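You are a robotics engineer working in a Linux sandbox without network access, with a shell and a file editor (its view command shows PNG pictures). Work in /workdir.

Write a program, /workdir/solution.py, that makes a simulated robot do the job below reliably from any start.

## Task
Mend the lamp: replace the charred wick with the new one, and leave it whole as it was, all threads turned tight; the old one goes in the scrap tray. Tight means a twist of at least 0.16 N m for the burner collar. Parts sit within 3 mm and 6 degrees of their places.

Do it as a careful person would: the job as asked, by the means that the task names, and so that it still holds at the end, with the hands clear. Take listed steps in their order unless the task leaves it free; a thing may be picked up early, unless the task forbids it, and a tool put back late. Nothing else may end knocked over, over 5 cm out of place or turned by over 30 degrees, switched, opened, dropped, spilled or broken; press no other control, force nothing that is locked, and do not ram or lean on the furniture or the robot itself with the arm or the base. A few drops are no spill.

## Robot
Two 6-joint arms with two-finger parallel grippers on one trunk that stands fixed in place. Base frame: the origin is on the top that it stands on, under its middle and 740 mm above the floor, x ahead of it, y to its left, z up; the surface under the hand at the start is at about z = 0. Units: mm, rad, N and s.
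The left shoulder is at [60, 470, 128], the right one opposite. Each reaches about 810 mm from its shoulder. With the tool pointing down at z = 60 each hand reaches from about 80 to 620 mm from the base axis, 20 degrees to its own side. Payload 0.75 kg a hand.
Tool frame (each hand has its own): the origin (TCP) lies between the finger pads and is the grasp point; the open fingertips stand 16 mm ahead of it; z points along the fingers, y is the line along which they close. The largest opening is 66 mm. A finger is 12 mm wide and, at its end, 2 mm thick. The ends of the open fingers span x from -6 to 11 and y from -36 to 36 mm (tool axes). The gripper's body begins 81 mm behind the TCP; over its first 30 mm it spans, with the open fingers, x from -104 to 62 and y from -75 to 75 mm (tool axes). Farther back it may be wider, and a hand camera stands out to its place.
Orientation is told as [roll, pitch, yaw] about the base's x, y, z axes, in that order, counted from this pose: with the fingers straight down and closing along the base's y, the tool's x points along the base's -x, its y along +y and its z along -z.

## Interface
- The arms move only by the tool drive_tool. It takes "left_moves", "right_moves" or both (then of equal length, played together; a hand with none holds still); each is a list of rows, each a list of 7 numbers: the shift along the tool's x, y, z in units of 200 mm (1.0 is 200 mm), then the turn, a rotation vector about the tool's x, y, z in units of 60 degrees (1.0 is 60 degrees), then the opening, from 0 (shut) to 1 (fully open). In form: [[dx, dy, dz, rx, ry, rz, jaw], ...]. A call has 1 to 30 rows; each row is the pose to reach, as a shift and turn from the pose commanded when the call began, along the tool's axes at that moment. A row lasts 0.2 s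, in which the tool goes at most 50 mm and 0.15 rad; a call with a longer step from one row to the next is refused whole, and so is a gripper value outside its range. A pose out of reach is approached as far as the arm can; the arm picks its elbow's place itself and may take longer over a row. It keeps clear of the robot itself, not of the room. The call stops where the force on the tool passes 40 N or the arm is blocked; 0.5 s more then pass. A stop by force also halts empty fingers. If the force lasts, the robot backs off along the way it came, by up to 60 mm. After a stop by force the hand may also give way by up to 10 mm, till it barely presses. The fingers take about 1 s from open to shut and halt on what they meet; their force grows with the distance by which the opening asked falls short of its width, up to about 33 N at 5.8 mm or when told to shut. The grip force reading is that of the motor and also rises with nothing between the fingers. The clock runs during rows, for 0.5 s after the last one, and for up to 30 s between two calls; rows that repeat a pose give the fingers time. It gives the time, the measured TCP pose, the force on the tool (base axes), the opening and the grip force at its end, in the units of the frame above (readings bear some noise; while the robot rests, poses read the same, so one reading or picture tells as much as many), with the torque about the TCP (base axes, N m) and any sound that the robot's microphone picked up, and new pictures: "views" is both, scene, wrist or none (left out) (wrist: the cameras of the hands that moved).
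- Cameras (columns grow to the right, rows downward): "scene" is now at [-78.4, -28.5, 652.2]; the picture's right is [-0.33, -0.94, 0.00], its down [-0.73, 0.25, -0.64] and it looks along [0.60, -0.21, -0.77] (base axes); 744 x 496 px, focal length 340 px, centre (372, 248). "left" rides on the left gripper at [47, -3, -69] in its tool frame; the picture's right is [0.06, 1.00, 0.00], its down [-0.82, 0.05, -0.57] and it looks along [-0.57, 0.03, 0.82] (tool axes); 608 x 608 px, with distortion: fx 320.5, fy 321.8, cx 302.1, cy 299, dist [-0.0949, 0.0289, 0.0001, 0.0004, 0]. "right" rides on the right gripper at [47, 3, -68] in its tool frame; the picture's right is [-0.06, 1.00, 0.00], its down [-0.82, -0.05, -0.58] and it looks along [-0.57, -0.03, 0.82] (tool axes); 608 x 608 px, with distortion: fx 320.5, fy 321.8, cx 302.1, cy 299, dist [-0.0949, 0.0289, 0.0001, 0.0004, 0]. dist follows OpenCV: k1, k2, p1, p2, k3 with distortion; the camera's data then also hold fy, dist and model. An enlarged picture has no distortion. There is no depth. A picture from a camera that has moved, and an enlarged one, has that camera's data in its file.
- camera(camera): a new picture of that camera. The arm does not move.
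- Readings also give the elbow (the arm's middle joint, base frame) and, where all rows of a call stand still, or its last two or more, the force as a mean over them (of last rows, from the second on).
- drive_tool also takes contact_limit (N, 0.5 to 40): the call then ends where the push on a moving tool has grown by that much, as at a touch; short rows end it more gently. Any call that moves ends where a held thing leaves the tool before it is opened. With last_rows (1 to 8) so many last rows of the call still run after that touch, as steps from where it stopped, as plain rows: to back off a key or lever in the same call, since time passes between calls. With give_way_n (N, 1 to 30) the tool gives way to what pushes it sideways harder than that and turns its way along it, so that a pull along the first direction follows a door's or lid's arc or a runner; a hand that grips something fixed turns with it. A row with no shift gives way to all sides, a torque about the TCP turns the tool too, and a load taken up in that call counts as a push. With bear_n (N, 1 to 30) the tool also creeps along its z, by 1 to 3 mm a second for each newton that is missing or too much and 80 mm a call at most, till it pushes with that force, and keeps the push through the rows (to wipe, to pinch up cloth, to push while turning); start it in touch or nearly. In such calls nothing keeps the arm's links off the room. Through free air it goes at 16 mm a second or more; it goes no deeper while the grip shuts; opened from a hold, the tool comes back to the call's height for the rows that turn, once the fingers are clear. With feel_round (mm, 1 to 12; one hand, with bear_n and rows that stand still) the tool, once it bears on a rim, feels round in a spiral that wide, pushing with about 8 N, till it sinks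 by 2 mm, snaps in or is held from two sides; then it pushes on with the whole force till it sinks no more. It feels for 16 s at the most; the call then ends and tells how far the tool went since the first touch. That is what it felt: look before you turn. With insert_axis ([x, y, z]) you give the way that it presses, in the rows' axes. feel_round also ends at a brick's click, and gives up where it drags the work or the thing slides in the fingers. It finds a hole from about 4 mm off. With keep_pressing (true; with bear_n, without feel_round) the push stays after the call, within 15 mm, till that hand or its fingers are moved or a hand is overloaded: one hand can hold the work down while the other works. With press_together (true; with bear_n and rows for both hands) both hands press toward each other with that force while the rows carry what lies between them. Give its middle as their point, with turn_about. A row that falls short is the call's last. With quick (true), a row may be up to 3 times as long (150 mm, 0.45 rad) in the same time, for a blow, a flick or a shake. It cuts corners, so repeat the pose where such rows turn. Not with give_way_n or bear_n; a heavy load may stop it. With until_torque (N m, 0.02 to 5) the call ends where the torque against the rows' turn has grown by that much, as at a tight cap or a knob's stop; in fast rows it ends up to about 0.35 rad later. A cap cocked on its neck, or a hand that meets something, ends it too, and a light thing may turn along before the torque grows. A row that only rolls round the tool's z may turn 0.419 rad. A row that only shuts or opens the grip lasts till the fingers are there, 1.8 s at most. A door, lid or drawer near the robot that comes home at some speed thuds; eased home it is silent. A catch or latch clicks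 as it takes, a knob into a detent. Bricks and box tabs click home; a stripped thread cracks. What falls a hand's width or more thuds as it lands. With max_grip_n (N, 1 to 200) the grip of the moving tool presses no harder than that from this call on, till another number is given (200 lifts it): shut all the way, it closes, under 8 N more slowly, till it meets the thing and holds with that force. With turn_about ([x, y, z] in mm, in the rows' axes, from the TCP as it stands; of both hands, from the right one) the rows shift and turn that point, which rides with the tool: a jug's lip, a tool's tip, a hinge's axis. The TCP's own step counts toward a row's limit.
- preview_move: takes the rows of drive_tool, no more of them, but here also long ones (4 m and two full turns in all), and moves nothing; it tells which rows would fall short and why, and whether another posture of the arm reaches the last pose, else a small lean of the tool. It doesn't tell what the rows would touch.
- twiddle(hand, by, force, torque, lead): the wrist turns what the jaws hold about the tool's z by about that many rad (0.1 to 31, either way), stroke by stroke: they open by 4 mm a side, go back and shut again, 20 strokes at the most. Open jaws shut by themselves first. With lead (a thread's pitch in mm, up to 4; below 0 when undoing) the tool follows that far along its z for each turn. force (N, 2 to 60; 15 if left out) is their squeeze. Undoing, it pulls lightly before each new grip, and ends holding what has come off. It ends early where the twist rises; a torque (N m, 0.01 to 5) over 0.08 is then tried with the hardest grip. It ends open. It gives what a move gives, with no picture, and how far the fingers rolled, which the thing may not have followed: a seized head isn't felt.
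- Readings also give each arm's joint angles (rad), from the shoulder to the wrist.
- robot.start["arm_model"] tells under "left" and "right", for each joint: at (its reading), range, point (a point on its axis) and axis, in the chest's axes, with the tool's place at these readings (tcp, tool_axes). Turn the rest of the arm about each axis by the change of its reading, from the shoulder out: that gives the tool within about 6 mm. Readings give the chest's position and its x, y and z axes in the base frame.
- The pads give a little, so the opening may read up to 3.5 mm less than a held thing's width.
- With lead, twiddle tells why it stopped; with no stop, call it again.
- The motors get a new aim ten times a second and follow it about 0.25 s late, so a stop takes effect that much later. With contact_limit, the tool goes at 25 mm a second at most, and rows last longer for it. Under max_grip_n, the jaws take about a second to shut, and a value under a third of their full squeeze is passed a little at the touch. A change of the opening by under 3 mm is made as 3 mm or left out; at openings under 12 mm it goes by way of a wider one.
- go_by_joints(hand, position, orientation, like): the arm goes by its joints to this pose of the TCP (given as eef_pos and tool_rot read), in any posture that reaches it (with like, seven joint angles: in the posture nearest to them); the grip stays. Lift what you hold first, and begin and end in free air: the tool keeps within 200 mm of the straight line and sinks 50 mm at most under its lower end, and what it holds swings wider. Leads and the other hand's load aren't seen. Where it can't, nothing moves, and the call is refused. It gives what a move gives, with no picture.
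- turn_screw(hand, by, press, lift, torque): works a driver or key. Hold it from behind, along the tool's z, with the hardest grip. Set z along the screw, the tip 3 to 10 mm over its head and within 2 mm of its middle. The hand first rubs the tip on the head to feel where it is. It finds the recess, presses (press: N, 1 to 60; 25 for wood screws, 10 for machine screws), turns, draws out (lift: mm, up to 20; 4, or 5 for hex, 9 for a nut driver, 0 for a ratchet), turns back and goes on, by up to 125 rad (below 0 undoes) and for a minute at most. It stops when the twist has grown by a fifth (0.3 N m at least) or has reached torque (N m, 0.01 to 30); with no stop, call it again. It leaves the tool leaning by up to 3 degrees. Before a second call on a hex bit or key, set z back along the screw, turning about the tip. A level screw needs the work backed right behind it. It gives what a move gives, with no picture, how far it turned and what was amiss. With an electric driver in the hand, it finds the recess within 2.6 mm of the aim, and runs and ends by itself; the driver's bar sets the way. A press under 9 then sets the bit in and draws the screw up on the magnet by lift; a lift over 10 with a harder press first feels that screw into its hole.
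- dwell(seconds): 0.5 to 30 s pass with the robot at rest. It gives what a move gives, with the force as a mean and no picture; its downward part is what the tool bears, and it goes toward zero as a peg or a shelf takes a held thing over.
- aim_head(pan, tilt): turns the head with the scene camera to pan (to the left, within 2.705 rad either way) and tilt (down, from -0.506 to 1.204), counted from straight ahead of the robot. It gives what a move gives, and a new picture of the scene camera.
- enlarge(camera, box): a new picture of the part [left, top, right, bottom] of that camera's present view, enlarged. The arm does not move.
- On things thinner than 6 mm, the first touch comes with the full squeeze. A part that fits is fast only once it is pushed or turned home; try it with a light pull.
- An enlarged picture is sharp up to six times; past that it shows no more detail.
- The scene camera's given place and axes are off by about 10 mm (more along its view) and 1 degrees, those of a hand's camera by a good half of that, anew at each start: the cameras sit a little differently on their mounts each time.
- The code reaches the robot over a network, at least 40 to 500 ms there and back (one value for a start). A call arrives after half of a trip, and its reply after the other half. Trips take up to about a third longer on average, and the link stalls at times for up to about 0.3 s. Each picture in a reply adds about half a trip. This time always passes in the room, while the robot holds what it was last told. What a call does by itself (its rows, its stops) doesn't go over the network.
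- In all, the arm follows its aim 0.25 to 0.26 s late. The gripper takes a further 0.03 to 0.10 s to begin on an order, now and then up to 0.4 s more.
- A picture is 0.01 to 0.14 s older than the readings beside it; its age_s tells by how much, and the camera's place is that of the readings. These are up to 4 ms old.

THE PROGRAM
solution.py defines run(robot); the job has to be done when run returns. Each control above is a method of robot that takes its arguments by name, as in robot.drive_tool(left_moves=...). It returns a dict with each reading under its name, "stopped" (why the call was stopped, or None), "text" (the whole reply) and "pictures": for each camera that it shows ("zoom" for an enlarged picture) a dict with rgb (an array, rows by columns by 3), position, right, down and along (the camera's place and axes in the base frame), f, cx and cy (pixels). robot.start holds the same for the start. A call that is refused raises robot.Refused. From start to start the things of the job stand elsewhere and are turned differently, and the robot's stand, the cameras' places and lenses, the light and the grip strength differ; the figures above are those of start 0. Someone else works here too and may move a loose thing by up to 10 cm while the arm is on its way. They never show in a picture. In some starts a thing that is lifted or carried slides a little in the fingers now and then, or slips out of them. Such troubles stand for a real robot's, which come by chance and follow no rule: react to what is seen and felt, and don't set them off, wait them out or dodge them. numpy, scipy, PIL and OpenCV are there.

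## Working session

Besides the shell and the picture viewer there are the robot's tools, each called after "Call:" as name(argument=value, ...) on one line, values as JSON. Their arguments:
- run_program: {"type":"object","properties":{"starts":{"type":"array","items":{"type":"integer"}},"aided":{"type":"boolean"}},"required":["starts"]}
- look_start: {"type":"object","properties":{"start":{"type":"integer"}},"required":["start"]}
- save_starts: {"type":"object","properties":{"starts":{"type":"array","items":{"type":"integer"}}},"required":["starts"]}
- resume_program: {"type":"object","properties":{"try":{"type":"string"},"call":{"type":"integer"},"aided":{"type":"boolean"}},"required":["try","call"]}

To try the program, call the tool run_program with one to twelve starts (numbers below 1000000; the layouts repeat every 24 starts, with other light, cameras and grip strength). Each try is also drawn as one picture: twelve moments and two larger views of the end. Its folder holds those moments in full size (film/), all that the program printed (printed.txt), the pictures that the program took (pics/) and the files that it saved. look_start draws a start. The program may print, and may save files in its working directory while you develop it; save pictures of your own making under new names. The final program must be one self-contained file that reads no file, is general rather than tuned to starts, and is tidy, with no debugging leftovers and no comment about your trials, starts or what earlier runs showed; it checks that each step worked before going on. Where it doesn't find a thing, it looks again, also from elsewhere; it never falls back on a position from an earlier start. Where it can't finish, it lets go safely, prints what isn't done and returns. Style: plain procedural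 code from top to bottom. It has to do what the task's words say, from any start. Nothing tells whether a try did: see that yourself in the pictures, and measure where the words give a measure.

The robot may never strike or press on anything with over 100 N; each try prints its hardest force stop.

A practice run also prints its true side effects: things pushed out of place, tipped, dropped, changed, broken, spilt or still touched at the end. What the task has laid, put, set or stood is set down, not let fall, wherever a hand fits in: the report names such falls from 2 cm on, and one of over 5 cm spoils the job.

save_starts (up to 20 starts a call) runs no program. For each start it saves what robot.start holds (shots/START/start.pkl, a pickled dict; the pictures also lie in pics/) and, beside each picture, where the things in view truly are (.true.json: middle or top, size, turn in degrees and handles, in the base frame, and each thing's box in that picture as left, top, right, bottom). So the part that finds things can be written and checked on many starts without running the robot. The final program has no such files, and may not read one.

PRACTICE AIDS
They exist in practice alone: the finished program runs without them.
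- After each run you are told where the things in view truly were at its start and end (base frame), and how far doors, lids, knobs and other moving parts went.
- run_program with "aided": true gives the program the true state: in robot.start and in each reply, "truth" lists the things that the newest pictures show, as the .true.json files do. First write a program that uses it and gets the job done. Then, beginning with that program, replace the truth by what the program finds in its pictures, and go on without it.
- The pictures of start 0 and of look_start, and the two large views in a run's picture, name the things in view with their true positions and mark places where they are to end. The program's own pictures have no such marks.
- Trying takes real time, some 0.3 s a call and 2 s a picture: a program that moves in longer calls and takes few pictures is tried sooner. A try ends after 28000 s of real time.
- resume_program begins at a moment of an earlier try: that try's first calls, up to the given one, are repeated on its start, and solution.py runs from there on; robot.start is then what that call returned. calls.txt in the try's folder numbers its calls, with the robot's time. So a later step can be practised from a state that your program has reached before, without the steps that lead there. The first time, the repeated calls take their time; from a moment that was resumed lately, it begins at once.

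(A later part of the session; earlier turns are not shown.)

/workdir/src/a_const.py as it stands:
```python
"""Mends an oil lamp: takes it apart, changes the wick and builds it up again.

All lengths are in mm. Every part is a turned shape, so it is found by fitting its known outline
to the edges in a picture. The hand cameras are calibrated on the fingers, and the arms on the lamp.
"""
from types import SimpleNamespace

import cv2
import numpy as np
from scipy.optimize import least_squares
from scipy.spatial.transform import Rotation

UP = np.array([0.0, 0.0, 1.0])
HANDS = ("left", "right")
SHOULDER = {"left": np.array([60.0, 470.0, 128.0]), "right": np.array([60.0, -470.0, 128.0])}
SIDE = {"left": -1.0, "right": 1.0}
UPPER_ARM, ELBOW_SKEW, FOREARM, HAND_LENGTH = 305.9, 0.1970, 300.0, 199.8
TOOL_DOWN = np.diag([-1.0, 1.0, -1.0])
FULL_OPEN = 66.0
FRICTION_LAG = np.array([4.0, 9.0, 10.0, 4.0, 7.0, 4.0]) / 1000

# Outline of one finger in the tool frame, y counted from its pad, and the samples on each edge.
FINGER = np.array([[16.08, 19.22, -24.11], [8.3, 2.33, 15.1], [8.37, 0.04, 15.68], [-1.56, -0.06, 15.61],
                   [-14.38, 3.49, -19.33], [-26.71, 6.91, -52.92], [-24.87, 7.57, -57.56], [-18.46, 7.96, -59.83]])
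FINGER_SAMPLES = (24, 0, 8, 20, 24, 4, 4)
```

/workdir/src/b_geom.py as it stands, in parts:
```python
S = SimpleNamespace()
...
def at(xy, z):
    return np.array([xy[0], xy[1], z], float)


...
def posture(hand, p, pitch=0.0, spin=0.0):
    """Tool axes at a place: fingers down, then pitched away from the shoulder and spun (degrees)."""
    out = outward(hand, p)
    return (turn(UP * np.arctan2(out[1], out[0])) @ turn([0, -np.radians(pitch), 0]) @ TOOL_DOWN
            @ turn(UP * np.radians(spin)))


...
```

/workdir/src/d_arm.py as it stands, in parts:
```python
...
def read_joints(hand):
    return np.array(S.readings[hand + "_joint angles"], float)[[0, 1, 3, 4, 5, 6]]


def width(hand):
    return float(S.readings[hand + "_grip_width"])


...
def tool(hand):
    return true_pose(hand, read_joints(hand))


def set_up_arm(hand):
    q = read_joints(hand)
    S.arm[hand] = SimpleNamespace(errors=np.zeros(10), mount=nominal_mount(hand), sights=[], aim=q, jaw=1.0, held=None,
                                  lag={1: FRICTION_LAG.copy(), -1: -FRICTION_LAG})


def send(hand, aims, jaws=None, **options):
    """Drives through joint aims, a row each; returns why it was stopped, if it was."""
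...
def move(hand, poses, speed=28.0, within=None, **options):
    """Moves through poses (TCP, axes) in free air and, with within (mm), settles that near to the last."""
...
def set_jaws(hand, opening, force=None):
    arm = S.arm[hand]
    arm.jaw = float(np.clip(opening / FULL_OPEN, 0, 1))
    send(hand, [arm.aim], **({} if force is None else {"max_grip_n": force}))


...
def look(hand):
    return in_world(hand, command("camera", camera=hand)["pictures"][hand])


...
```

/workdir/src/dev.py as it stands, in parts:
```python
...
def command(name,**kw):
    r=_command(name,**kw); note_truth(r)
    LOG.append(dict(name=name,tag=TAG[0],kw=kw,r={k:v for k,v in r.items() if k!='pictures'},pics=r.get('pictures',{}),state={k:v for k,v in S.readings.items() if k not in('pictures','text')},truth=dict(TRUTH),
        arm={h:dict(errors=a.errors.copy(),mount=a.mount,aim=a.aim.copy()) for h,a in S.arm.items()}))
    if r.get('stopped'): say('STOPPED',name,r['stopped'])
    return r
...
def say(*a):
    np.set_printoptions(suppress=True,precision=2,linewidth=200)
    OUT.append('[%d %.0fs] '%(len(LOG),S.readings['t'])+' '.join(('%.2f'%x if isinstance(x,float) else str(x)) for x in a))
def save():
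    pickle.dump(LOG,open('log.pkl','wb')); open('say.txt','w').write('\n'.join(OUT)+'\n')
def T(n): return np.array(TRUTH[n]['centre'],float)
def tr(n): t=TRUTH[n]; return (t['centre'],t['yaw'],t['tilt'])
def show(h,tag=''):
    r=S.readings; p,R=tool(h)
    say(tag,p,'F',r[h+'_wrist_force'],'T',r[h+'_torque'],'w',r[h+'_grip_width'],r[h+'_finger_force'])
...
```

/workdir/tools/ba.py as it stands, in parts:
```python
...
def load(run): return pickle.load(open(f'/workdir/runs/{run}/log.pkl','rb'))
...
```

```bash
cd /workdir; cat src/d_arm.py src/dev.py src/e3.py tools/mk.sh tools/ba.py tools/rect.py tools/mont.py
```

```text
# ---------------------------------------------------------------- the arms

def command(name, **arguments):
    """Calls the robot and keeps the newest readings."""
    reply = getattr(S.robot, name)(**arguments)
    if "left_eef_pos" in reply:
        S.readings = reply
    return reply


def read_joints(hand):
    return np.array(S.readings[hand + "_joint angles"], float)[[0, 1, 3, 4, 5, 6]]


def width(hand):
    return float(S.readings[hand + "_grip_width"])


def true_pose(hand, q, errors=None):
    """Where the tool is for joint readings: errors holds six joint offsets, two sags and a shift in x and y."""
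    errors = S.arm[hand].errors if errors is None else errors
    p, axes, _ = forward(hand, q + joint_errors(q, errors))
    return p + at(errors[8:], 0), axes


def joint_errors(q, errors):
    fore = np.sin(q[1] + q[2])
    return errors[:6] + [0, errors[6] * (np.sin(q[1] + ELBOW_SKEW) + 0.6 * fore - 1), errors[7] * (fore - 1), 0, 0, 0]


def joints_for(hand, p, axes):
    """The joint readings at which the tool truly has a pose."""
    errors = S.arm[hand].errors
    q = inverse(hand, p - at(errors[8:], 0), axes)
    return q - joint_errors(q, errors)


def tool(hand):
    return true_pose(hand, read_joints(hand))


def set_up_arm(hand):
    q = read_joints(hand)
    S.arm[hand] = SimpleNamespace(errors=np.zeros(10), mount=nominal_mount(hand), sights=[], aim=q, jaw=1.0, held=None,
                                  lag={1: FRICTION_LAG.copy(), -1: -FRICTION_LAG})


def send(hand, aims, jaws=None, **options):
    """Drives through joint aims, a row each; returns why it was stopped, if it was."""
    arm = S.arm[hand]
    for first in range(0, len(aims), 30):
        p0, axes0, _ = forward(hand, arm.aim)
        rows = []
        for k, q in enumerate(aims[first:first + 30], first):
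            p, axes, _ = forward(hand, q)
            rows.append([*(axes0.T @ (p - p0) / 200).tolist(), *(rotvec(axes0.T @ axes) / np.radians(60)).tolist(),
                         float(arm.jaw if jaws is None else jaws[k])])
        reply = command("drive_tool", **{hand + "_moves": rows}, views="none", **options)
        if reply["stopped"]:
            arm.aim = read_joints(hand) + (arm.lag[1] + arm.lag[-1]) / 2
            return reply["stopped"]
        arm.aim = q
    return None


def follow(hand, path, learn=True, **options):
    """Drives through joint readings, each joint's aim set ahead by its friction."""
    arm = S.arm[hand]
    start = q = read_joints(hand)
    aims, way, travel = [], np.zeros(6), np.zeros(6)
    ahead = np.clip(arm.aim - q, arm.lag[-1], arm.lag[1])
    for target in path:
        moving = np.abs(target - q) > 0.0011
        now = np.where(moving, np.sign(target - q), way)
        travel = np.where(now == way, travel, 0) + moving * np.abs(target - q)
        way, q = now, np.where(moving, target, q)
        ahead = np.where(way > 0, arm.lag[1], np.where(way < 0, arm.lag[-1], ahead))
        aims.append(q + ahead)
    stopped = send(hand, aims, **options)
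    if learn and not stopped:
        end = read_joints(hand)
        for j in np.flatnonzero(way):
            sign = int(way[j])
            change = np.clip(arm.aim[j] - end[j] - arm.lag[sign][j], -0.02, 0.02)
            if travel[j] > 0.02:
                arm.lag[-sign][j] += 0.4 * change
            arm.lag[sign][j] += change if abs(end[j] - start[j]) < 0.001 else 0.7 * change
            if sign * (arm.lag[sign][j] - arm.lag[-sign][j]) < FRICTION_LAG[j] * 0.5:
                arm.lag[-sign][j] = arm.lag[sign][j] - sign * FRICTION_LAG[j] * 0.5
    return stopped


def line(hand, start, end, speed):
    """Joint readings along a straight move between two poses, eased at both ends; speed is in mm a row."""
    (p0, axes0), (p1, axes1) = start, end
    swing = rotvec(posture(hand, p1).T @ axes1 @ (posture(hand, p0).T @ axes0).T)
    size = max(np.linalg.norm(p1 - p0), 300 * np.linalg.norm(swing), 300 * np.linalg.norm(rotvec(axes1 @ axes0.T)))
    count = int(np.ceil(size / speed * 1.3)) + 1
    pace = np.minimum(1, np.minimum(np.arange(count) + 1, count - np.arange(count)) / 3)
    path = []
    for share in np.cumsum(pace) / pace.sum():
        p = p0 + share * (p1 - p0)
        path.append(joints_for(hand, p, posture(hand, p) @ turn(share * swing) @ posture(hand, p0).T @ axes0))
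    return path


def move(hand, poses, speed=28.0, within=None, **options):
    """Moves through poses (TCP, axes) in free air and, with within (mm), settles that near to the last."""
    path, start = [], tool(hand)
    for pose in poses:
        path += line(hand, start, pose, speed)
        start = pose
    stopped = follow(hand, path, **options)
    for _ in range(4 if within else 0):
        p, axes = tool(hand)
        if stopped or (np.linalg.norm(p - start[0]) < within and 150 * np.linalg.norm(rotvec(axes @ start[1].T)) < within):
            break
        stopped = follow(hand, path[-1:])
    if stopped:
        raise Trouble(f"the {hand} arm was stopped: {stopped}")


def set_jaws(hand, opening, force=None):
    arm = S.arm[hand]
    arm.jaw = float(np.clip(opening / FULL_OPEN, 0, 1))
    send(hand, [arm.aim], **({} if force is None else {"max_grip_n": force}))


def in_world(hand, pic):
    """A hand camera's picture with the camera's true pose, the tool's pose and the fingers' mask."""
    position, axes = nominal_mount(hand)
    read_axes = camera_axes(pic) @ axes.T
    q = inverse(hand, pic["position"] - read_axes @ position, read_axes)
    p, tool_axes = true_pose(hand, q)
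    position, axes = S.arm[hand].mount
    pic = placed(prepared(pic), p + tool_axes @ position, tool_axes @ axes)
    return dict(pic, q=q, tool=(p, tool_axes), fingers=finger_mask(pic, p, tool_axes, width(hand)))


def look(hand):
    return in_world(hand, command("camera", camera=hand)["pictures"][hand])


def calibrate_mount(hand):
    """Finds how the camera sits on the hand from a picture of the open fingers."""
    pic = prepared(command("camera", camera=hand)["pictures"][hand])
    guesses = [(0, 0, 0), (9, 0, 0), (-9, 0, 0), (0, 0, 9), (0, 0, -9), (0, 7, 0), (0, -7, 0)]
    quality, position, axes = max((fit_mount(hand, pic, width(hand), g) for g in guesses), key=lambda fit: fit[0])
    S.arm[hand].mount = position, axes
    return quality


def add_sight(hand, pic, fit, lamp):
    """Learns the arm's errors anew from all its sights of the lamp."""
    arm, (p, axes) = S.arm[hand], pic["tool"]
    arm.sights.append((pic["q"], axes.T @ (fit.o + 70 * fit.a - p), axes.T @ fit.a, at(lamp, 70)))
    usual = np.array([0, 0, 0, 0, 0, 0, 0.002, 0.008, 0, 0])
    spread = np.array([0.025, 0.015, 0.015, 0.06, 0.035, 0.05, 0.003, 0.006, 8, 8])

    def misfit(x):
        errors, rows = usual + x * spread, [x]
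        for q, middle, axis, place in arm.sights:
            p, axes = true_pose(hand, q, errors)
            rows += [(p + axes @ middle - place) / 0.5, (axes @ axis)[:2] / 0.004]
        return np.concatenate(rows)

    best = least_squares(misfit, (arm.errors - usual) / spread)
    arm.errors = usual + best.x * spread
    return float(np.abs(best.fun[10:]).max())


import pickle
LOG=[]; TRUTH={}; TAG=['']
_command=command
def note_truth(r):
    for t in r.get('truth') or []:
        if 'centre' in t: TRUTH[t['name']]=t
def command(name,**kw):
    r=_command(name,**kw); note_truth(r)
    LOG.append(dict(name=name,tag=TAG[0],kw=kw,r={k:v for k,v in r.items() if k!='pictures'},pics=r.get('pictures',{}),state={k:v for k,v in S.readings.items() if k not in('pictures','text')},truth=dict(TRUTH),
        arm={h:dict(errors=a.errors.copy(),mount=a.mount,aim=a.aim.copy()) for h,a in S.arm.items()}))
    if r.get('stopped'): say('STOPPED',name,r['stopped'])
    return r
OUT=[]
def say(*a):
    np.set_printoptions(suppress=True,precision=2,linewidth=200)
    OUT.append('[%d %.0fs] '%(len(LOG),S.readings['t'])+' '.join(('%.2f'%x if isinstance(x,float) else str(x)) for x in a))
def save():
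    pickle.dump(LOG,open('log.pkl','wb')); open('say.txt','w').write('\n'.join(OUT)+'\n')
def T(n): return np.array(TRUTH[n]['centre'],float)
def tr(n): t=TRUTH[n]; return (t['centre'],t['yaw'],t['tilt'])
def show(h,tag=''):
    r=S.readings; p,R=tool(h)
    say(tag,p,'F',r[h+'_wrist_force'],'T',r[h+'_torque'],'w',r[h+'_grip_width'],r[h+'_finger_force'])
def szoom(P,half=70):
    u=project(S.robot.start['pictures']['scene'],P)
    return command('enlarge',camera='scene',box=[int(u[0]-half*1.5),int(u[1]-half),int(u[0]+half*1.5),int(u[1]+half)])
def P(h,xy,z,pitch=0,spin=0): return at(xy,z),posture(h,xy,pitch,spin)
def shots(h,tag,where=None):
    TAG[0]=tag; pic=look(h)
    szoom(tool(h)[0]-[0,0,30] if where is None else where,50); TAG[0]=''
    return pic
def run(robot):
    try: job(robot)
    except Exception:
        import traceback; say(traceback.format_exc())
    save()
def job(robot):
    S.robot=robot; S.readings=robot.start; S.arm={}; note_truth(robot.start)
    for h in HANDS: set_up_arm(h)
    L=T('oil lamp base'); h='left'; u=outward(h,L); v=np.cross(UP,u)
    say('mount',calibrate_mount(h),S.arm[h].mount[0])
    move('right',[P('right',(300,-470),325)])
    move(h,[P(h,L-u*170,308)])
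    for d,s,z,pt,sp in ((170,0,280,0,0),(130,-110,170,0,-40),(130,110,170,0,40),(165,0,130,0,0),(130,0,280,25,0)):
        if sp==40: move(h,[P(h,L-u*175,170)])
        move(h,[P(h,L-u*d+v*s,z,pt,sp)]); TAG[0]='cal'; pic=look(h); TAG[0]=''
        names=['base','collar','gallery']
        f=refine(pic,names,*sweep(pic,names,at(L,0),UP,0.14))
        say('cal',f.o+70*f.a-at(L,70),np.degrees(f.a[:2]),f.quality,add_sight(h,pic,f,L),np.degrees(S.arm[h].errors[:8]),S.arm[h].errors[8:])
    B=T('spreader block')
    CH=np.array([60,200.]); GA=np.array([215,270.]); CO=np.array([300,350.])
    pitch=20
    def G(xy,z,pitch):
        R=posture(h,xy,pitch); return at(xy,z)-R@[1,0,8],R
    move(h,[G(L,290,pitch)],within=1); shots(h,'over chimney')
    move(h,[G(L,230,pitch)],speed=10,within=.7); show(h,'at chimney'); set_jaws(h,0,12); show(h,'gripped'); shots(h,'grip chimney'); say(tr('glass chimney'))
    move(h,[G(L,300,pitch)],speed=6,within=.7); shots(h,'lift chimney'); show(h,'lifted'); say(tr('glass chimney'),tr('chimney gallery'))
    move(h,[G(CH,300,pitch),G(CH,140,pitch)],within=.7); shots(h,'low chimney'); show(h); say(tr('glass chimney'))
    move(h,[G(CH,126,pitch)],speed=3); show(h,'down'); set_jaws(h,66); move(h,[G(CH,200,pitch)],speed=10); shots(h,'parked chimney',at(CH,75)); say(tr('glass chimney'))
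    move(h,[P(h,CH,230),P(h,L-u*100,230)]); shots(h,'no chimney',at(L,120))
    move(h,[P(h,L,200)],within=.7); shots(h,'over gallery',at(L,120))
    move(h,[P(h,L,135)],speed=10,within=.5); shots(h,'near gallery',at(L,120))
    move(h,[P(h,L,118)],speed=5,within=.5); show(h); set_jaws(h,0,12); show(h,'gripped'); shots(h,'grip gallery'); say(tr('chimney gallery'))
    move(h,[P(h,L,190)],speed=5,within=.7); shots(h,'lift gallery'); show(h); say(tr('chimney gallery'),tr('flame spreader'))
    move(h,[P(h,GA,190),P(h,GA,30)],within=.7); shots(h,'low gallery'); say(tr('chimney gallery'))
    move(h,[P(h,GA,18)],speed=3); show(h,'down'); set_jaws(h,66); move(h,[P(h,GA,60)],speed=10); shots(h,'parked gallery',at(GA,10)); say(tr('chimney gallery'))
    move(h,[P(h,GA,200),P(h,L,200)],within=.7); set_jaws(h,45); shots(h,'over spreader',at(L,120))
    move(h,[P(h,L,160)],speed=5,within=.5); set_jaws(h,0,12); show(h,'gripped'); shots(h,'grip spreader'); say(tr('flame spreader'))
    move(h,[P(h,L,195)],speed=4,within=.5); shots(h,'lift spreader'); say(tr('flame spreader'))
    move(h,[P(h,B,195),P(h,B,72)],within=.5); shots(h,'low spreader'); say(tr('flame spreader'))
    for z in (64,58,52,46,42):
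        move(h,[P(h,B,z)],speed=3,learn=False); show(h,'z%d'%z)
    set_jaws(h,45); move(h,[P(h,B,90)],speed=10); shots(h,'parked spreader',at(B,30)); say(tr('flame spreader'))
    move(h,[P(h,B,200),P(h,L-u*90,200)]); set_jaws(h,66); shots(h,'bare collar',at(L,120))
    move(h,[P(h,L,170)],within=.5); shots(h,'over collar',at(L,120))
#!/bin/bash
cd /workdir/src; cat a_const.py a2_shapes.py b_geom.py c_see.py d_arm.py "$@" > ../solution.py; python3 -m py_compile ../solution.py
import sys; sys.path[:0]=['/workdir/tools','/workdir/src']
import pickle, numpy as np, cv2
from fit0 import *
def bundle(views,profs,free,iters=4,sig=1.2,prior=1.0):
    """views: dicts pic,o,a,names; profs: name->list of [r,z,flag]; free: list of [(name,vertex,coord),...] groups"""
    for it in range(iters):
        sh={n:shape(p) for n,p in profs.items()}
        n=len(free); H=np.eye(n)/prior**2; b=np.zeros(n); rs=[]
        for V in views:
            pic=V['pic']; s=sig*max(1,pic['f']/600)
            V['o'],V['a'],e,off,w=fit(pic,[sh[k] for k in V['names']],V['o'],V['a'],sigs=(s*1.5,s) if it==0 else (s,),others=[(sh[k],V['o'],V['a']) for k in V.get('hide',[])],tilt=1)
            e=edges(pic,[(sh[k],V['o'],V['a']) for k in V['names']],[(sh[k],V['o'],V['a']) for k in V.get('hide',[])]); off,w=match(pic,e,s); w=w/s**2
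            J=jac(pic,e,V['o'],V['a']); G=grad(pic,e); gr=(G*e['e']).sum(1); gz=G@V['a']
            K=np.zeros((len(off),n))
            for j,grp in enumerate(free):
                for nm,vi,c in grp:
                    if nm not in V['names']: continue
                    m=e['k']==V['names'].index(nm)
                    K[:,j]+=m*((e['i']==vi)*(1-e['t'])+(e['i']==vi-1)*e['t'])*(gr if c==0 else gz)
            A=np.linalg.inv((J.T*w)@J+1e-6*np.eye(5)); B=(J.T*w)@K
            H+=(K.T*w)@K-B.T@A@B; b+=(K.T*w)@off-B.T@A@((J.T*w)@off)
            V['rms']=np.sqrt((w*off**2).sum()/w.sum()); V['q']=(w*s*s).mean(); V['e']=e; rs.append(V['rms'])
        x=np.linalg.solve(H,b)
        for j,grp in enumerate(free):
            for nm,vi,c in grp: profs[nm][vi][c]+=x[j]
        print(it,'rms',np.mean(rs).round(3),'step',np.abs(x).max().round(2))
    for nm,p in profs.items(): print(nm,[tuple([round(float(q[0]),2),round(float(q[1]),2)]+list(q[2:])) for q in p])
    print('sd',np.sqrt(np.diag(np.linalg.inv(H))).round(2))
def load(run): return pickle.load(open(f'/workdir/runs/{run}/log.pkl','rb'))
def pics(run):
    for k,e in enumerate(load(run)):
        for c,p in e['pics'].items():
            if 'rgb' in p: yield dict(pic=p,tag=e['tag'],cam=e['kw'].get('camera',c),state=e['state'],truth=e['truth'],run=run,k=k)
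import numpy as np, cv2, pickle, sys
sys.path.insert(0,'src')
from base0 import project
from scipy.spatial.transform import Rotation as Rot
def rect(pic,o,a,rmax,z0,z1,s=6):
    a=np.array(a,float);a/=np.linalg.norm(a)
    c=pic['position']-o; h=c@a; u=c-h*a; D=np.linalg.norm(u); u/=D; v=np.cross(a,u)
    r,z=np.meshgrid(np.arange(-rmax,rmax,1/s),np.arange(z1,z0,-1/s))
    ct=np.abs(r)/D; P=o+z[...,None]*a+(np.abs(r)*ct)[...,None]*u+(r*np.sqrt(1-ct**2))[...,None]*v
    uv=project(pic,P.reshape(-1,3)).reshape(*r.shape,2).astype(np.float32)
    im=cv2.remap(pic['rgb'],uv[...,0],uv[...,1],cv2.INTER_CUBIC)
    for zz in range(int(np.ceil(z0/10))*10,int(z1),10):
        y=int((z1-zz)*s); im[y,::4]=(255,0,255); cv2.putText(im,str(zz),(2,y-2),0,.4,(0,0,255))
    for rr in range(-int(rmax/10)*10,int(rmax),10):
        x=int((rr+rmax)*s); im[::4,x]=(255,0,255); cv2.putText(im,str(rr),(x+2,10),0,.4,(0,0,255))
    return im
import sys, glob
from PIL import Image, ImageDraw
def mont(files, out, cols=2, w=None, label=True):
    ims=[Image.open(f).convert('RGB') for f in files]
    if w: ims=[i.resize((w,int(i.height*w/i.width)),Image.LANCZOS) for i in ims]
    W=max(i.width for i in ims); H=max(i.height for i in ims)
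    rows=(len(ims)+cols-1)//cols
    M=Image.new('RGB',(W*cols,H*rows))
    for k,i in enumerate(ims):
        if label: ImageDraw.Draw(i).text((3,3),files[k].split('/')[-1],fill=(255,0,255))
        M.paste(i,((k%cols)*W,(k//cols)*H))
    M.save(out)
if __name__=='__main__':
    cols=int(sys.argv[1]); w=int(sys.argv[2])
    mont(sys.argv[3:],'/workdir/view/a.png',cols,w or None)
```

```bash
cd /workdir; tail -5 runs/007_start1/calls.txt; cat runs/007_start1/say.txt | cut -c1-220; ls runs/007_start1/pics | wc -l
```

```text
134 185.1 s drive_tool
135 186.1 s drive_tool
136 187.1 s drive_tool
137 187.4 s camera
138 187.9 s enlarge
[1 0s] mount 0.74 [ 49.23  -4.75 -78.84]
[5 11s] cal [-6.46 -6.13  2.58] [0.19 0.74] 0.46 0.04 [-0.28  0.14  0.1  -0.51  0.41  0.47  0.11  0.46] [ 1.43 -0.15]
[7 15s] cal [ 1.27 -2.14  0.63] [ 0.17 -0.03] 0.50 0.98 [-0.06  0.11  0.21 -0.46  0.31  1.47  0.15  0.45] [ 0.46 -0.32]
[10 21s] cal [ 0.78 -0.74  0.15] [ 0.43 -0.11] 0.50 1.25 [-0.06 -0.09  0.46 -0.52  0.12  1.29  0.15  0.45] [ 0.42 -0.24]
[12 25s] cal [ 0.27 -0.52  0.73] [0.1  0.18] 0.50 1.22 [-0.05 -0.11  0.5  -0.54  0.1   1.31  0.11  0.32] [ 0.36 -0.25]
[14 28s] cal [-0.2   0.45  0.1 ] [0.04 0.13] 0.48 1.18 [-0.05 -0.13  0.52 -0.54  0.08  1.31  0.1   0.31] [ 0.4  -0.35]
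[22 39s] at chimney [237.21  99.31 237.94] F [3.4, -7.8, 3.4] T [0.23, 0.02, -0.02] w 66.00 0.00
[23 41s] gripped [237.5  101.04 236.98] F [2.5, -5.4, 1.9] T [0.17, 0.24, 0.0] w 40.60 9.80
[25 41s] ([239.0, 98.0, 178.0], -91.0, 0)
[32 50s] lifted [236.9   99.46 305.72] F [-1.5, 7.0, -5.8] T [-0.21, 0.01, -0.03] w 40.60 9.70
[32 50s] ([238.0, 96.0, 248.0], -91.0, 0) ([238.0, 98.0, 111.0], -91.0, 0)
[39 60s]  [ 59.85 202.01 147.7 ] F [0.1, 5.0, -4.6] T [-0.27, -0.12, -0.02] w 40.60 9.90
[39 60s] ([61.0, 200.0, 89.0], -116.0, 1)
[40 63s] down [ 58.78 201.76 134.43] F [-1.0, 2.8, 6.4] T [0.32, -0.11, -0.05] w 40.60 10.50
[44 68s] ([59.0, 201.0, 75.0], -117.0, 0)
[66 94s]  [238.48  97.68 117.52] F [-4.3, 7.1, -2.2] T [-0.25, -0.05, 0.07] w 65.60 0.00
[67 96s] gripped [238.64  97.34 118.09] F [-2.1, 4.7, 0.6] T [0.08, 0.03, -0.02] w 57.40 10.00
[69 96s] ([239.0, 98.0, 111.0], -91.0, 0)
[76 105s]  [238.16  96.46 191.29] F [1.6, -4.1, -3.4] T [0.01, 0.11, 0.05] w 57.40 9.70
[76 105s] ([240.0, 97.0, 184.0], -91.0, 1) ([238.0, 98.0, 142.0], -91.0, 0)
[83 114s] ([216.0, 272.0, 25.0], -79.0, 1)
[84 118s] down [215.6  269.32  19.42] F [2.0, -1.0, 6.8] T [0.12, 0.27, 0.02] w 57.40 9.80
[88 122s] ([216.0, 271.0, 12.0], -79.0, 0)
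[102 143s] gripped [238.52  97.02 160.33] F [-1.7, 2.0, 1.3] T [0.15, 0.07, -0.02] w 25.90 10.10
[104 143s] ([239.0, 98.0, 142.0], -92.0, 2)
[111 152s] ([237.0, 98.0, 175.0], -92.0, 2)
[118 160s] ([350.0, 220.0, 53.0], -68.0, 2)
[119 163s] z64 [349.77 220.47  62.26] F [-2.4, 2.2, 2.2] T [0.03, 0.04, -0.01] w 25.90 9.80
[120 164s] z58 [350.64 219.72  58.04] F [1.3, -0.8, 4.1] T [0.18, 0.18, 0.01] w 25.90 9.60
[121 166s] z52 [350.24 220.06  51.77] F [0.7, -0.1, 3.9] T [0.13, 0.2, 0.01] w 25.90 10.10
[122 168s] z46 [350.55 219.8   47.43] F [1.0, -0.4, 3.6] T [0.19, 0.22, -0.01] w 25.90 9.80
[123 169s] z42 [349.34 219.82  42.87] F [1.7, -1.0, 7.0] T [0.21, 0.22, 0.02] w 25.90 9.40
[127 173s] ([350.0, 220.0, 25.0], -68.0, 0)
94
```

```bash
cd /workdir; ls runs/007_start1/pics | grep png | tr '\n' ' '; python3 tools/mont.py 4 480 $(ls runs/007_start1/pics/*zoom.png | tail -12)
```

```text
000_left.png 000_right.png 000_scene.png 001_left.png 007_left.png 009_left.png 013_left.png 016_left.png 018_left.png 025_left.png 026_zoom.png 030_left.png 031_zoom.png 038_left.png 039_zoom.png 046_left.png 047_zoom.png 053_left.png 054_zoom.png 056_left.png 057_zoom.png 065_left.png 066_zoom.png 073_left.png 074_zoom.png 083_left.png 084_zoom.png 091_left.png 092_zoom.png 099_left.png 100_zoom.png 105_left.png 106_zoom.png 114_left.png 115_zoom.png 123_left.png 124_zoom.png 131_left.png 132_zoom.png 139_left.png 140_zoom.png 149_left.png 150_zoom.png 154_left.png 155_zoom.png 161_left.png 163_zoom.png 
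```

View /workdir/view/a.png

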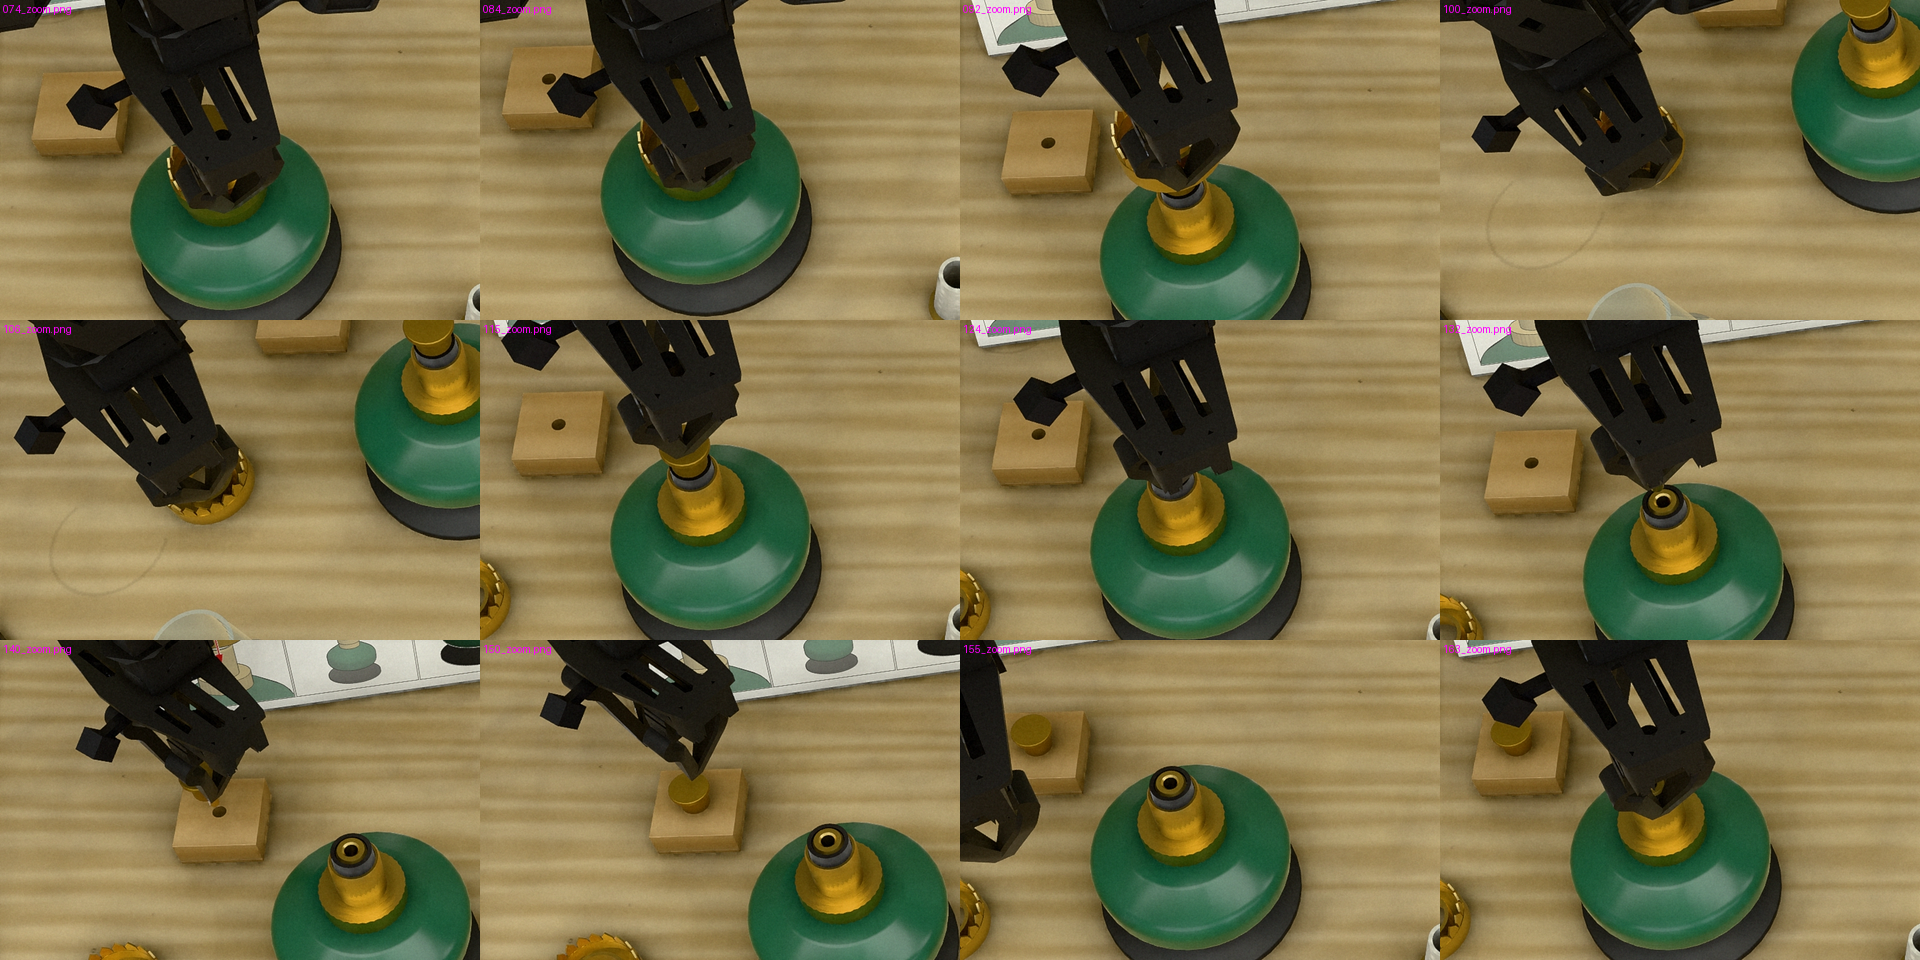

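```bash
cd /workdir; cat > tools/state.py <<'E'
import sys,pickle,numpy as np
run=sys.argv[1]; k=int(sys.argv[2]) if len(sys.argv)>2 else -1
e=pickle.load(open(f'/workdir/runs/{run}/log.pkl','rb'))[k]
st={h:dict(errors=a['errors'].tolist(),mount=[a['mount'][0].tolist(),a['mount'][1].tolist()],aim=a['aim'].tolist()) for h,a in e['arm'].items()}
rd={k:(v.tolist() if hasattr(v,'tolist') else v) for k,v in e['state'].items() if k!='truth'}
open('/workdir/src/resume.py','w').write(f'''
def restore(robot):
    S.robot=robot; S.readings={rd!r}; S.arm={{}}; TRUTH.update({e['truth']!r})
    for h,a in {st!r}.items():
        set_up_arm(h); S.arm[h].errors=np.array(a['errors']); S.arm[h].mount=tuple(np.array(x) for x in a['mount']); S.arm[h].aim=np.array(a['aim'])
''')
E
python3 tools/state.py 007_start1
cat > src/e4.py <<'E'
def P(h,xy,z,pitch=0,spin=0): return at(xy,z),posture(h,xy,pitch,spin)
def shots(h,tag,zoom=None):
    TAG[0]=tag; pic=look(h)
    if zoom is not None: command('enlarge',camera='scene',box=zoom)
    TAG[0]=''
    return pic
def run(robot):
    try: job(robot)
    except Exception:
        import traceback; say(traceback.format_exc())
    save()
def job(robot):
    restore(robot); h='left'; L=np.array([238.5,97.7,0])
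    move(h,[P(h,L,140)],speed=10,within=.5); shots(h,'near collar')
    move(h,[P(h,L,104)],speed=5,within=.5); shots(h,'at collar'); show(h); say(tr('burner collar'),tr('oil lamp base'))
    set_jaws(h,0,15); show(h,'gripped')
    for k in range(6):
        r=command('twiddle',hand=h,by=-3.0,lead=-3.0,force=20,torque=0.5); say(r['text'][:900] if k==0 else r['text'][:300]); show(h); say(read_joints(h))
        shots(h,'twiddle'); say(tr('burner collar'),tr('oil lamp base'),tr('charred wick') if 'charred wick' in TRUTH else list(TRUTH))
        if width(h)<56 and S.readings[h+'_finger_force']>3: break
E
tools/mk.sh dev.py resume.py e4.py; python3 - <<'E'
import pickle
e=pickle.load(open('/workdir/runs/007_start1/log.pkl','rb'))[-1]
print({k:(v['centre'],v['yaw']) for k,v in e['truth'].items()})
E
```

```text
{'oil lamp base': ([238.0, 98.0, 71.0], -91.0), 'new wick': ([168.0, -67.0, 28.0], -29.0), 'flame spreader': ([350.0, 220.0, 25.0], -68.0), 'chimney gallery': ([216.0, 271.0, 12.0], -79.0), 'glass chimney': ([59.0, 201.0, 75.0], -117.0), 'burner collar': ([238.0, 98.0, 108.0], -91.0), 'charred wick': ([238.0, 98.0, 113.0], -91.0), 'spreader block': ([350.0, 220.0, 12.0], -90.0), 'scrap tray': ([349.0, -234.0, 15.0], -94.0), 'lamp leaflet': ([578.0, 92.0, 133.0], -81.0)}
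```

Call:
resume_program(try="007_start1", call=138, aided=true)

```text
start 1: the program ran to its end; ended at 522 s after 25 calls; force stops 0; side effects: none; picture: runs/008_start1/film.png
truly, at the start (base frame, mm): oil lamp base middle [238.0, 98.0, 71.0], turned -91.0 degrees; new wick middle [168.0, -67.0, 28.0], turned -29.0 degrees; flame spreader middle [238.0, 98.0, 142.0], turned -91.0 degrees; chimney gallery middle [238.0, 98.0, 111.0], turned -91.0 degrees; glass chimney middle [238.0, 98.0, 178.0], turned -91.0 degrees; burner collar middle [238.0, 98.0, 108.0], turned -91.0 degrees; charred wick middle [238.0, 98.0, 113.0], turned -91.0 degrees; scrap tray top [349.0, -234.0, 4.0], turned -94.0 degrees; spreader block middle [350.0, 220.0, 12.0], turned -90.0 degrees; scrap tray middle [349.0, -234.0, 15.0], turned -94.0 degrees; lamp leaflet middle [578.0, 92.0, 133.0], turned -81.0 degrees
truly, at the end (base frame, mm): oil lamp base middle [238.0, 98.0, 71.0], turned -91.0 degrees; new wick middle [168.0, -67.0, 28.0], turned -29.0 degrees; flame spreader middle [350.0, 220.0, 25.0], turned -68.0 degrees; chimney gallery middle [216.0, 271.0, 12.0], turned -79.0 degrees; glass chimney middle [59.0, 201.0, 75.0], turned -117.0 degrees; burner collar middle [238.0, 98.0, 112.0], turned -157.0 degrees; charred wick middle [238.0, 98.0, 113.0], turned -91.0 degrees; scrap tray top [349.0, -234.0, 4.0], turned -94.0 degrees; spreader block middle [350.0, 220.0, 12.0], turned -90.0 degrees; lamp leaflet middle [578.0, 92.0, 133.0], turned -81.0 degrees; scrap tray middle [349.0, -234.0, 15.0], turned -94.0 degrees
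```

```bash
cd /workdir; cat runs/008_start1/say.txt | cut -c1-900; cat runs/008_start1/calls.txt | tail -26
```

```text
[12 202s]  [240.15  97.95 104.74] F [1.5, -1.6, 3.4] T [0.17, 0.21, 0.03] w 65.90 0.00
[12 202s] ([238.0, 98.0, 108.0], -91.0, 0) ([238.0, 98.0, 71.0], -91.0, 0)
[13 204s] gripped [238.    96.7  103.61] F [-0.7, -2.0, 6.2] T [0.21, 0.19, -0.04] w 53.60 13.00
[14 238s] t: 237.9
left_eef_pos: [239.9, 93.4, 109.5]
left_tool_rot: [0.0, 0.002, -0.258]
left_wrist_force: [-1.1, 2.2, -0.6]
left_mean force: [-0.86, 1.7, -0.14]
left_torque: [0.04, -0.03, -0.03]
left_grip_width: 65.6
left_finger_force: 0.0
left_joint angles: [1.124, 0.255, 0.0, 1.637, 0.002, 1.253, 0.866]
left_elbow: [116.8, 349.9, 403.1]
right_eef_pos: [301.2, -472.0, 324.4]
right_tool_rot: [0.023, 0.005, -0.002]
right_wrist_force: [1.0, 0.2, 0.4]
right_mean force: [-0.13, 0.02, -0.13]
right_torque: [-0.03, 0.01, -0.03]
right_grip_width: 66.0
right_finger_force: 0.0
right_joint angles: [-0.026, -0.335, 0.0, 1.59, 0.024, 1.894, -0.017]
right_elbow: [17.1, -468.9, 431.0]
chest position: [0.1, -0.0, 128.0]
chest axes: [[1.0, 0.0, 0.0], [0.0, 1.0, 0.0], [0.0, 0.0, 1.0]]
head pan, tilt: [-0.052, 1.031]
fingers rolled: -3.002
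strokes: 3
[14 238s]  [241.22  96.36 107.13] F [-1.1, 2.2, -0.6] T [0.04, -0.03, -0.03] w 65.60 0.00
[14 238s] [1.12 0.26 1.64 0.   1.25 0.87]
[15 238s] ([238.0, 98.0, 109.0], 78.0, 0) ([238.0, 98.0, 71.0], -91.0, 0) ([238.0, 98.0, 113.0], -91.0, 0)
[16 310s] t: 310.5
left_eef_pos: [235.1, 92.7, 103.0]
left_tool_rot: [0.01, 0.003, 0.875]
left_wrist_force: [0.5, -2.1, 0.8]
left_mean force: [0.77, -1.57, 0.53]
left_torque: [0.04, 0.04, 0.0]
left_grip_width: 65.8
left_finger_force: 0.2
left_joint angles: [1.133, 0.26, 0.0, 1.649, 0.009, 1.239, 2.004]
left_e
[16 310s]  [236.27  95.   101.66] F [0.5, -2.1, 0.8] T [0.04, 0.04, 0.0] w 65.80 0.20
[16 310s] [1.13 0.26 1.65 0.01 1.24 2.  ]
[17 310s] ([238.0, 98.0, 110.0], -111.0, 0) ([238.0, 98.0, 71.0], -91.0, 0) ([238.0, 98.0, 113.0], -91.0, 0)
[18 375s] t: 375.1
left_eef_pos: [237.0, 94.3, 106.3]
left_tool_rot: [0.019, 0.0, 0.38]
left_wrist_force: [-0.9, 2.6, -0.5]
left_mean force: [-0.73, 1.17, -0.18]
left_torque: [-0.03, -0.06, -0.03]
left_grip_width: 65.6
left_finger_force: 0.0
left_joint angles: [1.131, 0.262, 0.0, 1.635, 0.0, 1.264, 1.51]
left
[18 375s]  [238.2   96.86 104.84] F [-0.9, 2.6, -0.5] T [-0.03, -0.06, -0.03] w 65.60 0.00
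[18 375s] [1.13 0.26 1.64 0.   1.26 1.51]
[19 375s] ([238.0, 98.0, 110.0], 56.0, 0) ([238.0, 98.0, 71.0], -91.0, 0) ([238.0, 98.0, 113.0], -91.0, 0)
[20 451s] t: 450.6
left_eef_pos: [236.7, 94.7, 111.7]
left_tool_rot: [0.03, -0.003, 1.323]
left_wrist_force: [0.9, -1.3, 0.2]
left_mean force: [0.64, -1.1, 0.7]
left_torque: [0.11, 0.04, -0.02]
left_grip_width: 65.6
left_finger_force: 0.1
left_joint angles: [1.121, 0.257, 0.0, 1.627, 0.023, 1.281, 2.436]
left
[20 451s]  [237.56  97.57 109.23] F [0.9, -1.3, 0.2] T [0.11, 0.04, -0.02] w 65.60 0.10
[20 451s] [1.12 0.26 1.63 0.02 1.28 2.44]
[21 451s] ([238.0, 98.0, 111.0], -135.0, 0) ([238.0, 98.0, 71.0], -91.0, 0) ([238.0, 98.0, 113.0], -91.0, 0)
[22 479s] t: 479.0
left_eef_pos: [236.4, 94.0, 112.3]
left_tool_rot: [0.031, 0.003, 1.164]
left_wrist_force: [0.5, -1.0, 0.8]
left_mean force: [0.47, -1.22, 0.5]
left_torque: [0.12, 0.03, -0.05]
left_grip_width: 65.6
left_finger_force: 0.0
left_joint angles: [1.121, 0.257, 0.0, 1.623, 0.026, 1.283, 2.276]
lef
[22 479s]  [237.38  96.62 110.36] F [0.5, -1.0, 0.8] T [0.12, 0.03, -0.05] w 65.60 0.00
[22 479s] [1.12 0.26 1.62 0.03 1.28 2.28]
[23 479s] ([238.0, 98.0, 112.0], 34.0, 0) ([238.0, 98.0, 71.0], -91.0, 0) ([238.0, 98.0, 113.0], -91.0, 0)
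[24 522s] t: 521.5
left_eef_pos: [237.0, 94.3, 110.2]
left_tool_rot: [0.049, 0.0, 1.002]
left_wrist_force: [0.7, -1.3, 0.1]
left_mean force: [0.53, -1.05, 0.33]
left_torque: [0.07, -0.03, -0.01]
left_grip_width: 66.0
left_finger_force: 0.3
left_joint angles: [1.117, 0.271, 0.0, 1.609, 0.028, 1.304, 2.11]
left
[24 522s]  [238.35  97.47 108.63] F [0.7, -1.3, 0.1] T [0.07, -0.03, -0.01] w 66.00 0.30
[24 522s] [1.12 0.27 1.61 0.03 1.3  2.11]
[25 522s] ([238.0, 98.0, 112.0], -157.0, 0) ([238.0, 98.0, 71.0], -91.0, 0) ([238.0, 98.0, 113.0], -91.0, 0)
138 187.9 s enlarge
139 190.0 s drive_tool
140 191.0 s drive_tool
141 192.0 s drive_tool
142 193.0 s drive_tool
143 194.1 s drive_tool
144 194.3 s camera
145 197.5 s drive_tool
146 198.6 s drive_tool
147 199.5 s drive_tool
148 200.5 s drive_tool
149 201.5 s drive_tool
150 201.7 s camera
151 203.5 s drive_tool
152 237.9 s twiddle
153 238.2 s camera
154 310.5 s twiddle
155 310.7 s camera
156 375.1 s twiddle
157 375.4 s camera
158 450.6 s twiddle
159 450.8 s camera
160 479.0 s twiddle
161 479.3 s camera
162 521.5 s twiddle
163 521.8 s camera
```

```bash
cd /workdir
cat > src/ex.py <<'E'
def P(h,xy,z,pitch=0,spin=0): return at(xy,z),posture(h,xy,pitch,spin)
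def shots(h,tag,zoom=None):
    TAG[0]=tag; pic=look(h)
    if zoom is not None: command('enlarge',camera='scene',box=zoom)
    TAG[0]=''
    return pic
def run(robot):
    try: job(robot)
    except Exception:
        import traceback; say(traceback.format_exc())
    save()
def roll(h,deg,step=0.3,**kw):
    a=S.arm[h]; d=np.radians(deg); n=int(np.ceil(abs(d)/step))
    return send(h,[a.aim+np.eye(6)[5]*SIDE[h]*d*(k+1)/n for k in range(n)],**kw)
def st(h,tag=''):
    r=S.readings; q=read_joints(h)
    say(tag,tool(h)[0],'Fz',r[h+'_wrist_force'][2],'Tz',r[h+'_torque'][2],'spin %.1f lag %.0f'%(np.degrees(q[5])*SIDE[h],1000*(S.arm[h].aim[5]-q[5])*SIDE[h]),'w',r[h+'_grip_width'],r[h+'_finger_force'])
E
cat > src/e5.py <<'E'
def job(robot):
    restore(robot); h='left'; L=np.array([238.5,97.7,0])
    move(h,[P(h,L,140,0,90)],speed=20,within=.5)
    move(h,[P(h,L,104,0,90)],speed=5,within=.5)
    set_jaws(h,0,15); st(h,'gripped')
    for k in range(14):
        roll(h,-1); st(h)
    shots(h,'t'); say(tr('burner collar'),tr('oil lamp base'))
    roll(h,-166); st(h); shots(h,'t'); say(tr('burner collar'),tr('oil lamp base'))
    for k in range(10):
        z=tool(h)[0][2]
        move(h,[P(h,L,z+3,0,-90)],speed=3,learn=False); st(h,'pull'); shots(h,'pull'); say(tr('burner collar'),tr('oil lamp base'))
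        if T('burner collar')[2]>116: break
        set_jaws(h,66); roll(h,180,.4); move(h,[P(h,L,104+.75*(k+1),0,90)],speed=3,within=.6); set_jaws(h,0); st(h,'grip')
        roll(h,-180); st(h,'rolled')
E
tools/mk.sh dev.py resume.py ex.py e5.py; cat tools/lay.py; python3 tools/lay.py
```

```text
import json, pickle, numpy as np
for s in range(24):
    th={}
    for c in ('scene','left','right'):
        for t in json.load(open(f'shots/{s}/pics/000_{c}.true.json'))['things']:
            if 'centre' in t: th[t['name']]=t
    d=pickle.load(open(f'shots/{s}/start.pkl','rb'))
    f=lambda n:('%4d %4d %4d'%(th[n]['centre'][0],th[n]['centre'][1],th[n]['yaw']) if n in th else ' '*14)
    print('%2d'%s,'lamp',f('oil lamp base'),'| wick',f('new wick'),'| blk',f('spreader block'),'| tray',f('scrap tray'),'| leaf',f('lamp leaflet'),'|', np.round(d['left_eef_pos']).astype(int), np.round(d['right_eef_pos']).astype(int), [n for n in th if n not in ('oil lamp base','new wick','spreader block','scrap tray','lamp leaflet','flame spreader','chimney gallery','glass chimney','burner collar','charred wick')])
 0 lamp  338   31  -83 | wick  381 -114  149 | blk  400  220  -90 | tray  282 -198  -94 | leaf  596   -1  -99 | [274  90 308] [ 266 -112  308] []
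 1 lamp  238   98  -91 | wick  168  -67  -29 | blk  350  220  -90 | tray  349 -234  -94 | leaf  578   92  -81 | [307 176 309] [277 -80 308] []
 2 lamp  231   56  -87 | wick  254  -74   91 | blk  350  220  -90 | tray  230 -264 -115 | leaf  617  -32  -87 | [267 110 308] [ 267 -109  308] []
 3 lamp  249  171 -119 | wick  436  161  -55 | blk  400  270  -90 | tray  321 -200 -105 | leaf  631  149  -92 | [287 305 309] [ 301 -470  325] []
 4 lamp  319  123  -92 | wick  457  -30   14 | blk  400  270  -90 | tray  327 -202 -108 | leaf  616  230  -88 | [270 229 309] [ 300 -470  325] []
 5 lamp  333  107  -45 | wick  102  -67  -57 | blk  350  270  -90 | tray  340 -149 -116 | leaf  590   96  -97 | [290 202 309] [279 -74 308] []
 6 lamp  318   91 -105 | wick  237 -103  163 | blk  400  270  -90 | tray  359 -104 -125 | leaf  655  223  -87 | [307 176 308] [ 301 -470  325] []
 7 lamp  357  -43 -111 | wick   83  -75  112 | blk  350  170  -90 | tray  356 -233  -61 | leaf  594  112  -96 | [278  80 308] [ 301 -185  309] []
 8 lamp  281   49  -79 | wick  410   48 -156 | blk  400  270  -90 | tray  250 -229  -93 | leaf  613  206 -105 | [269 106 307] [ 256 -133  308] []
 9 lamp  363   78 -107 | wick  284 -104 -133 | blk  400  270  -90 | tray                | leaf  609  238  -93 | [292 200 308] [ 301 -470  325] []
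10 lamp  373  137  -91 | wick  387   21   48 | blk  400  270  -90 | tray                | leaf  620  132  -89 | [273 225 309] [ 300 -470  325] []
11 lamp  255  101  -69 | wick  216 -132   77 | blk  300  270  -90 | tray  396 -194  -98 | leaf  539  197  -95 | [305 180 308] [276 -83 307] []
12 lamp  207  104 -132 | wick  471  -29  -75 | blk  400  270  -90 | tray  332 -174  -73 | leaf  627  238  -79 | [309 282 309] [ 301 -470  325] []
13 lamp  331   61  -60 | wick  332  -70 -104 | blk  400  220  -90 | tray  267 -285  -54 | leaf  604  -20  -84 | [256 135 308] [ 266 -110  308] []
14 lamp  250   40 -105 | wick  410  -79  -84 | blk  350  220  -90 | tray  243 -214  -81 | leaf  567  -10  -84 | [260 127 308] [ 262 -121  333] []
15 lamp  362   55  -77 | wick  142   28   98 | blk  400  270  -90 | tray  287 -163   -8 | leaf  626  133  -82 | [270 103 308] [ 263 -119  308] []
16 lamp  259  101  -70 | wick  471  105   40 | blk  400  270  -90 | tray  329 -198  -81 | leaf                | [276 221 337] [279 -77 308] []
17 lamp  390  143  -93 | wick  202   30  -43 | blk  400  270  -90 | tray  284 -232 -105 | leaf  611  188  -92 | [270 230 309] [280 -72 307] []
18 lamp  413   99 -102 | wick  250  -14  173 | blk  400  270  -90 | tray  323 -216  -90 | leaf  676  102  -90 | [302 183 309] [274 -91 308] []
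19 lamp  338   31  -72 | wick  149  -28  -41 | blk  400  170  -90 | tray  454 -188 -175 | leaf                | [262 122 308] [ 262 -120  308] []
20 lamp  396   78  -89 | wick  446 -122  -54 | blk  350  220  -90 | tray  193 -102   41 | leaf  600   41  -91 | [257 132 308] [282 -62 308] []
21 lamp  421  137 -109 | wick  257  102  145 | blk  400  270  -90 | tray  166  -41  -49 | leaf  643  115  -90 | [294 198 309] [ 301 -470  325] []
22 lamp  303   37  -92 | wick  100  -10   48 | blk  400  270  -90 | tray  483 -124  -75 | leaf  595  222  -83 | [261 124 308] [276 -84 308] []
23 lamp  432  144  -98 | wick  290  130  126 | blk  400  270  -90 | tray                | leaf  649  158  -83 | [279 219 309] [ 301 -470  325] []
```

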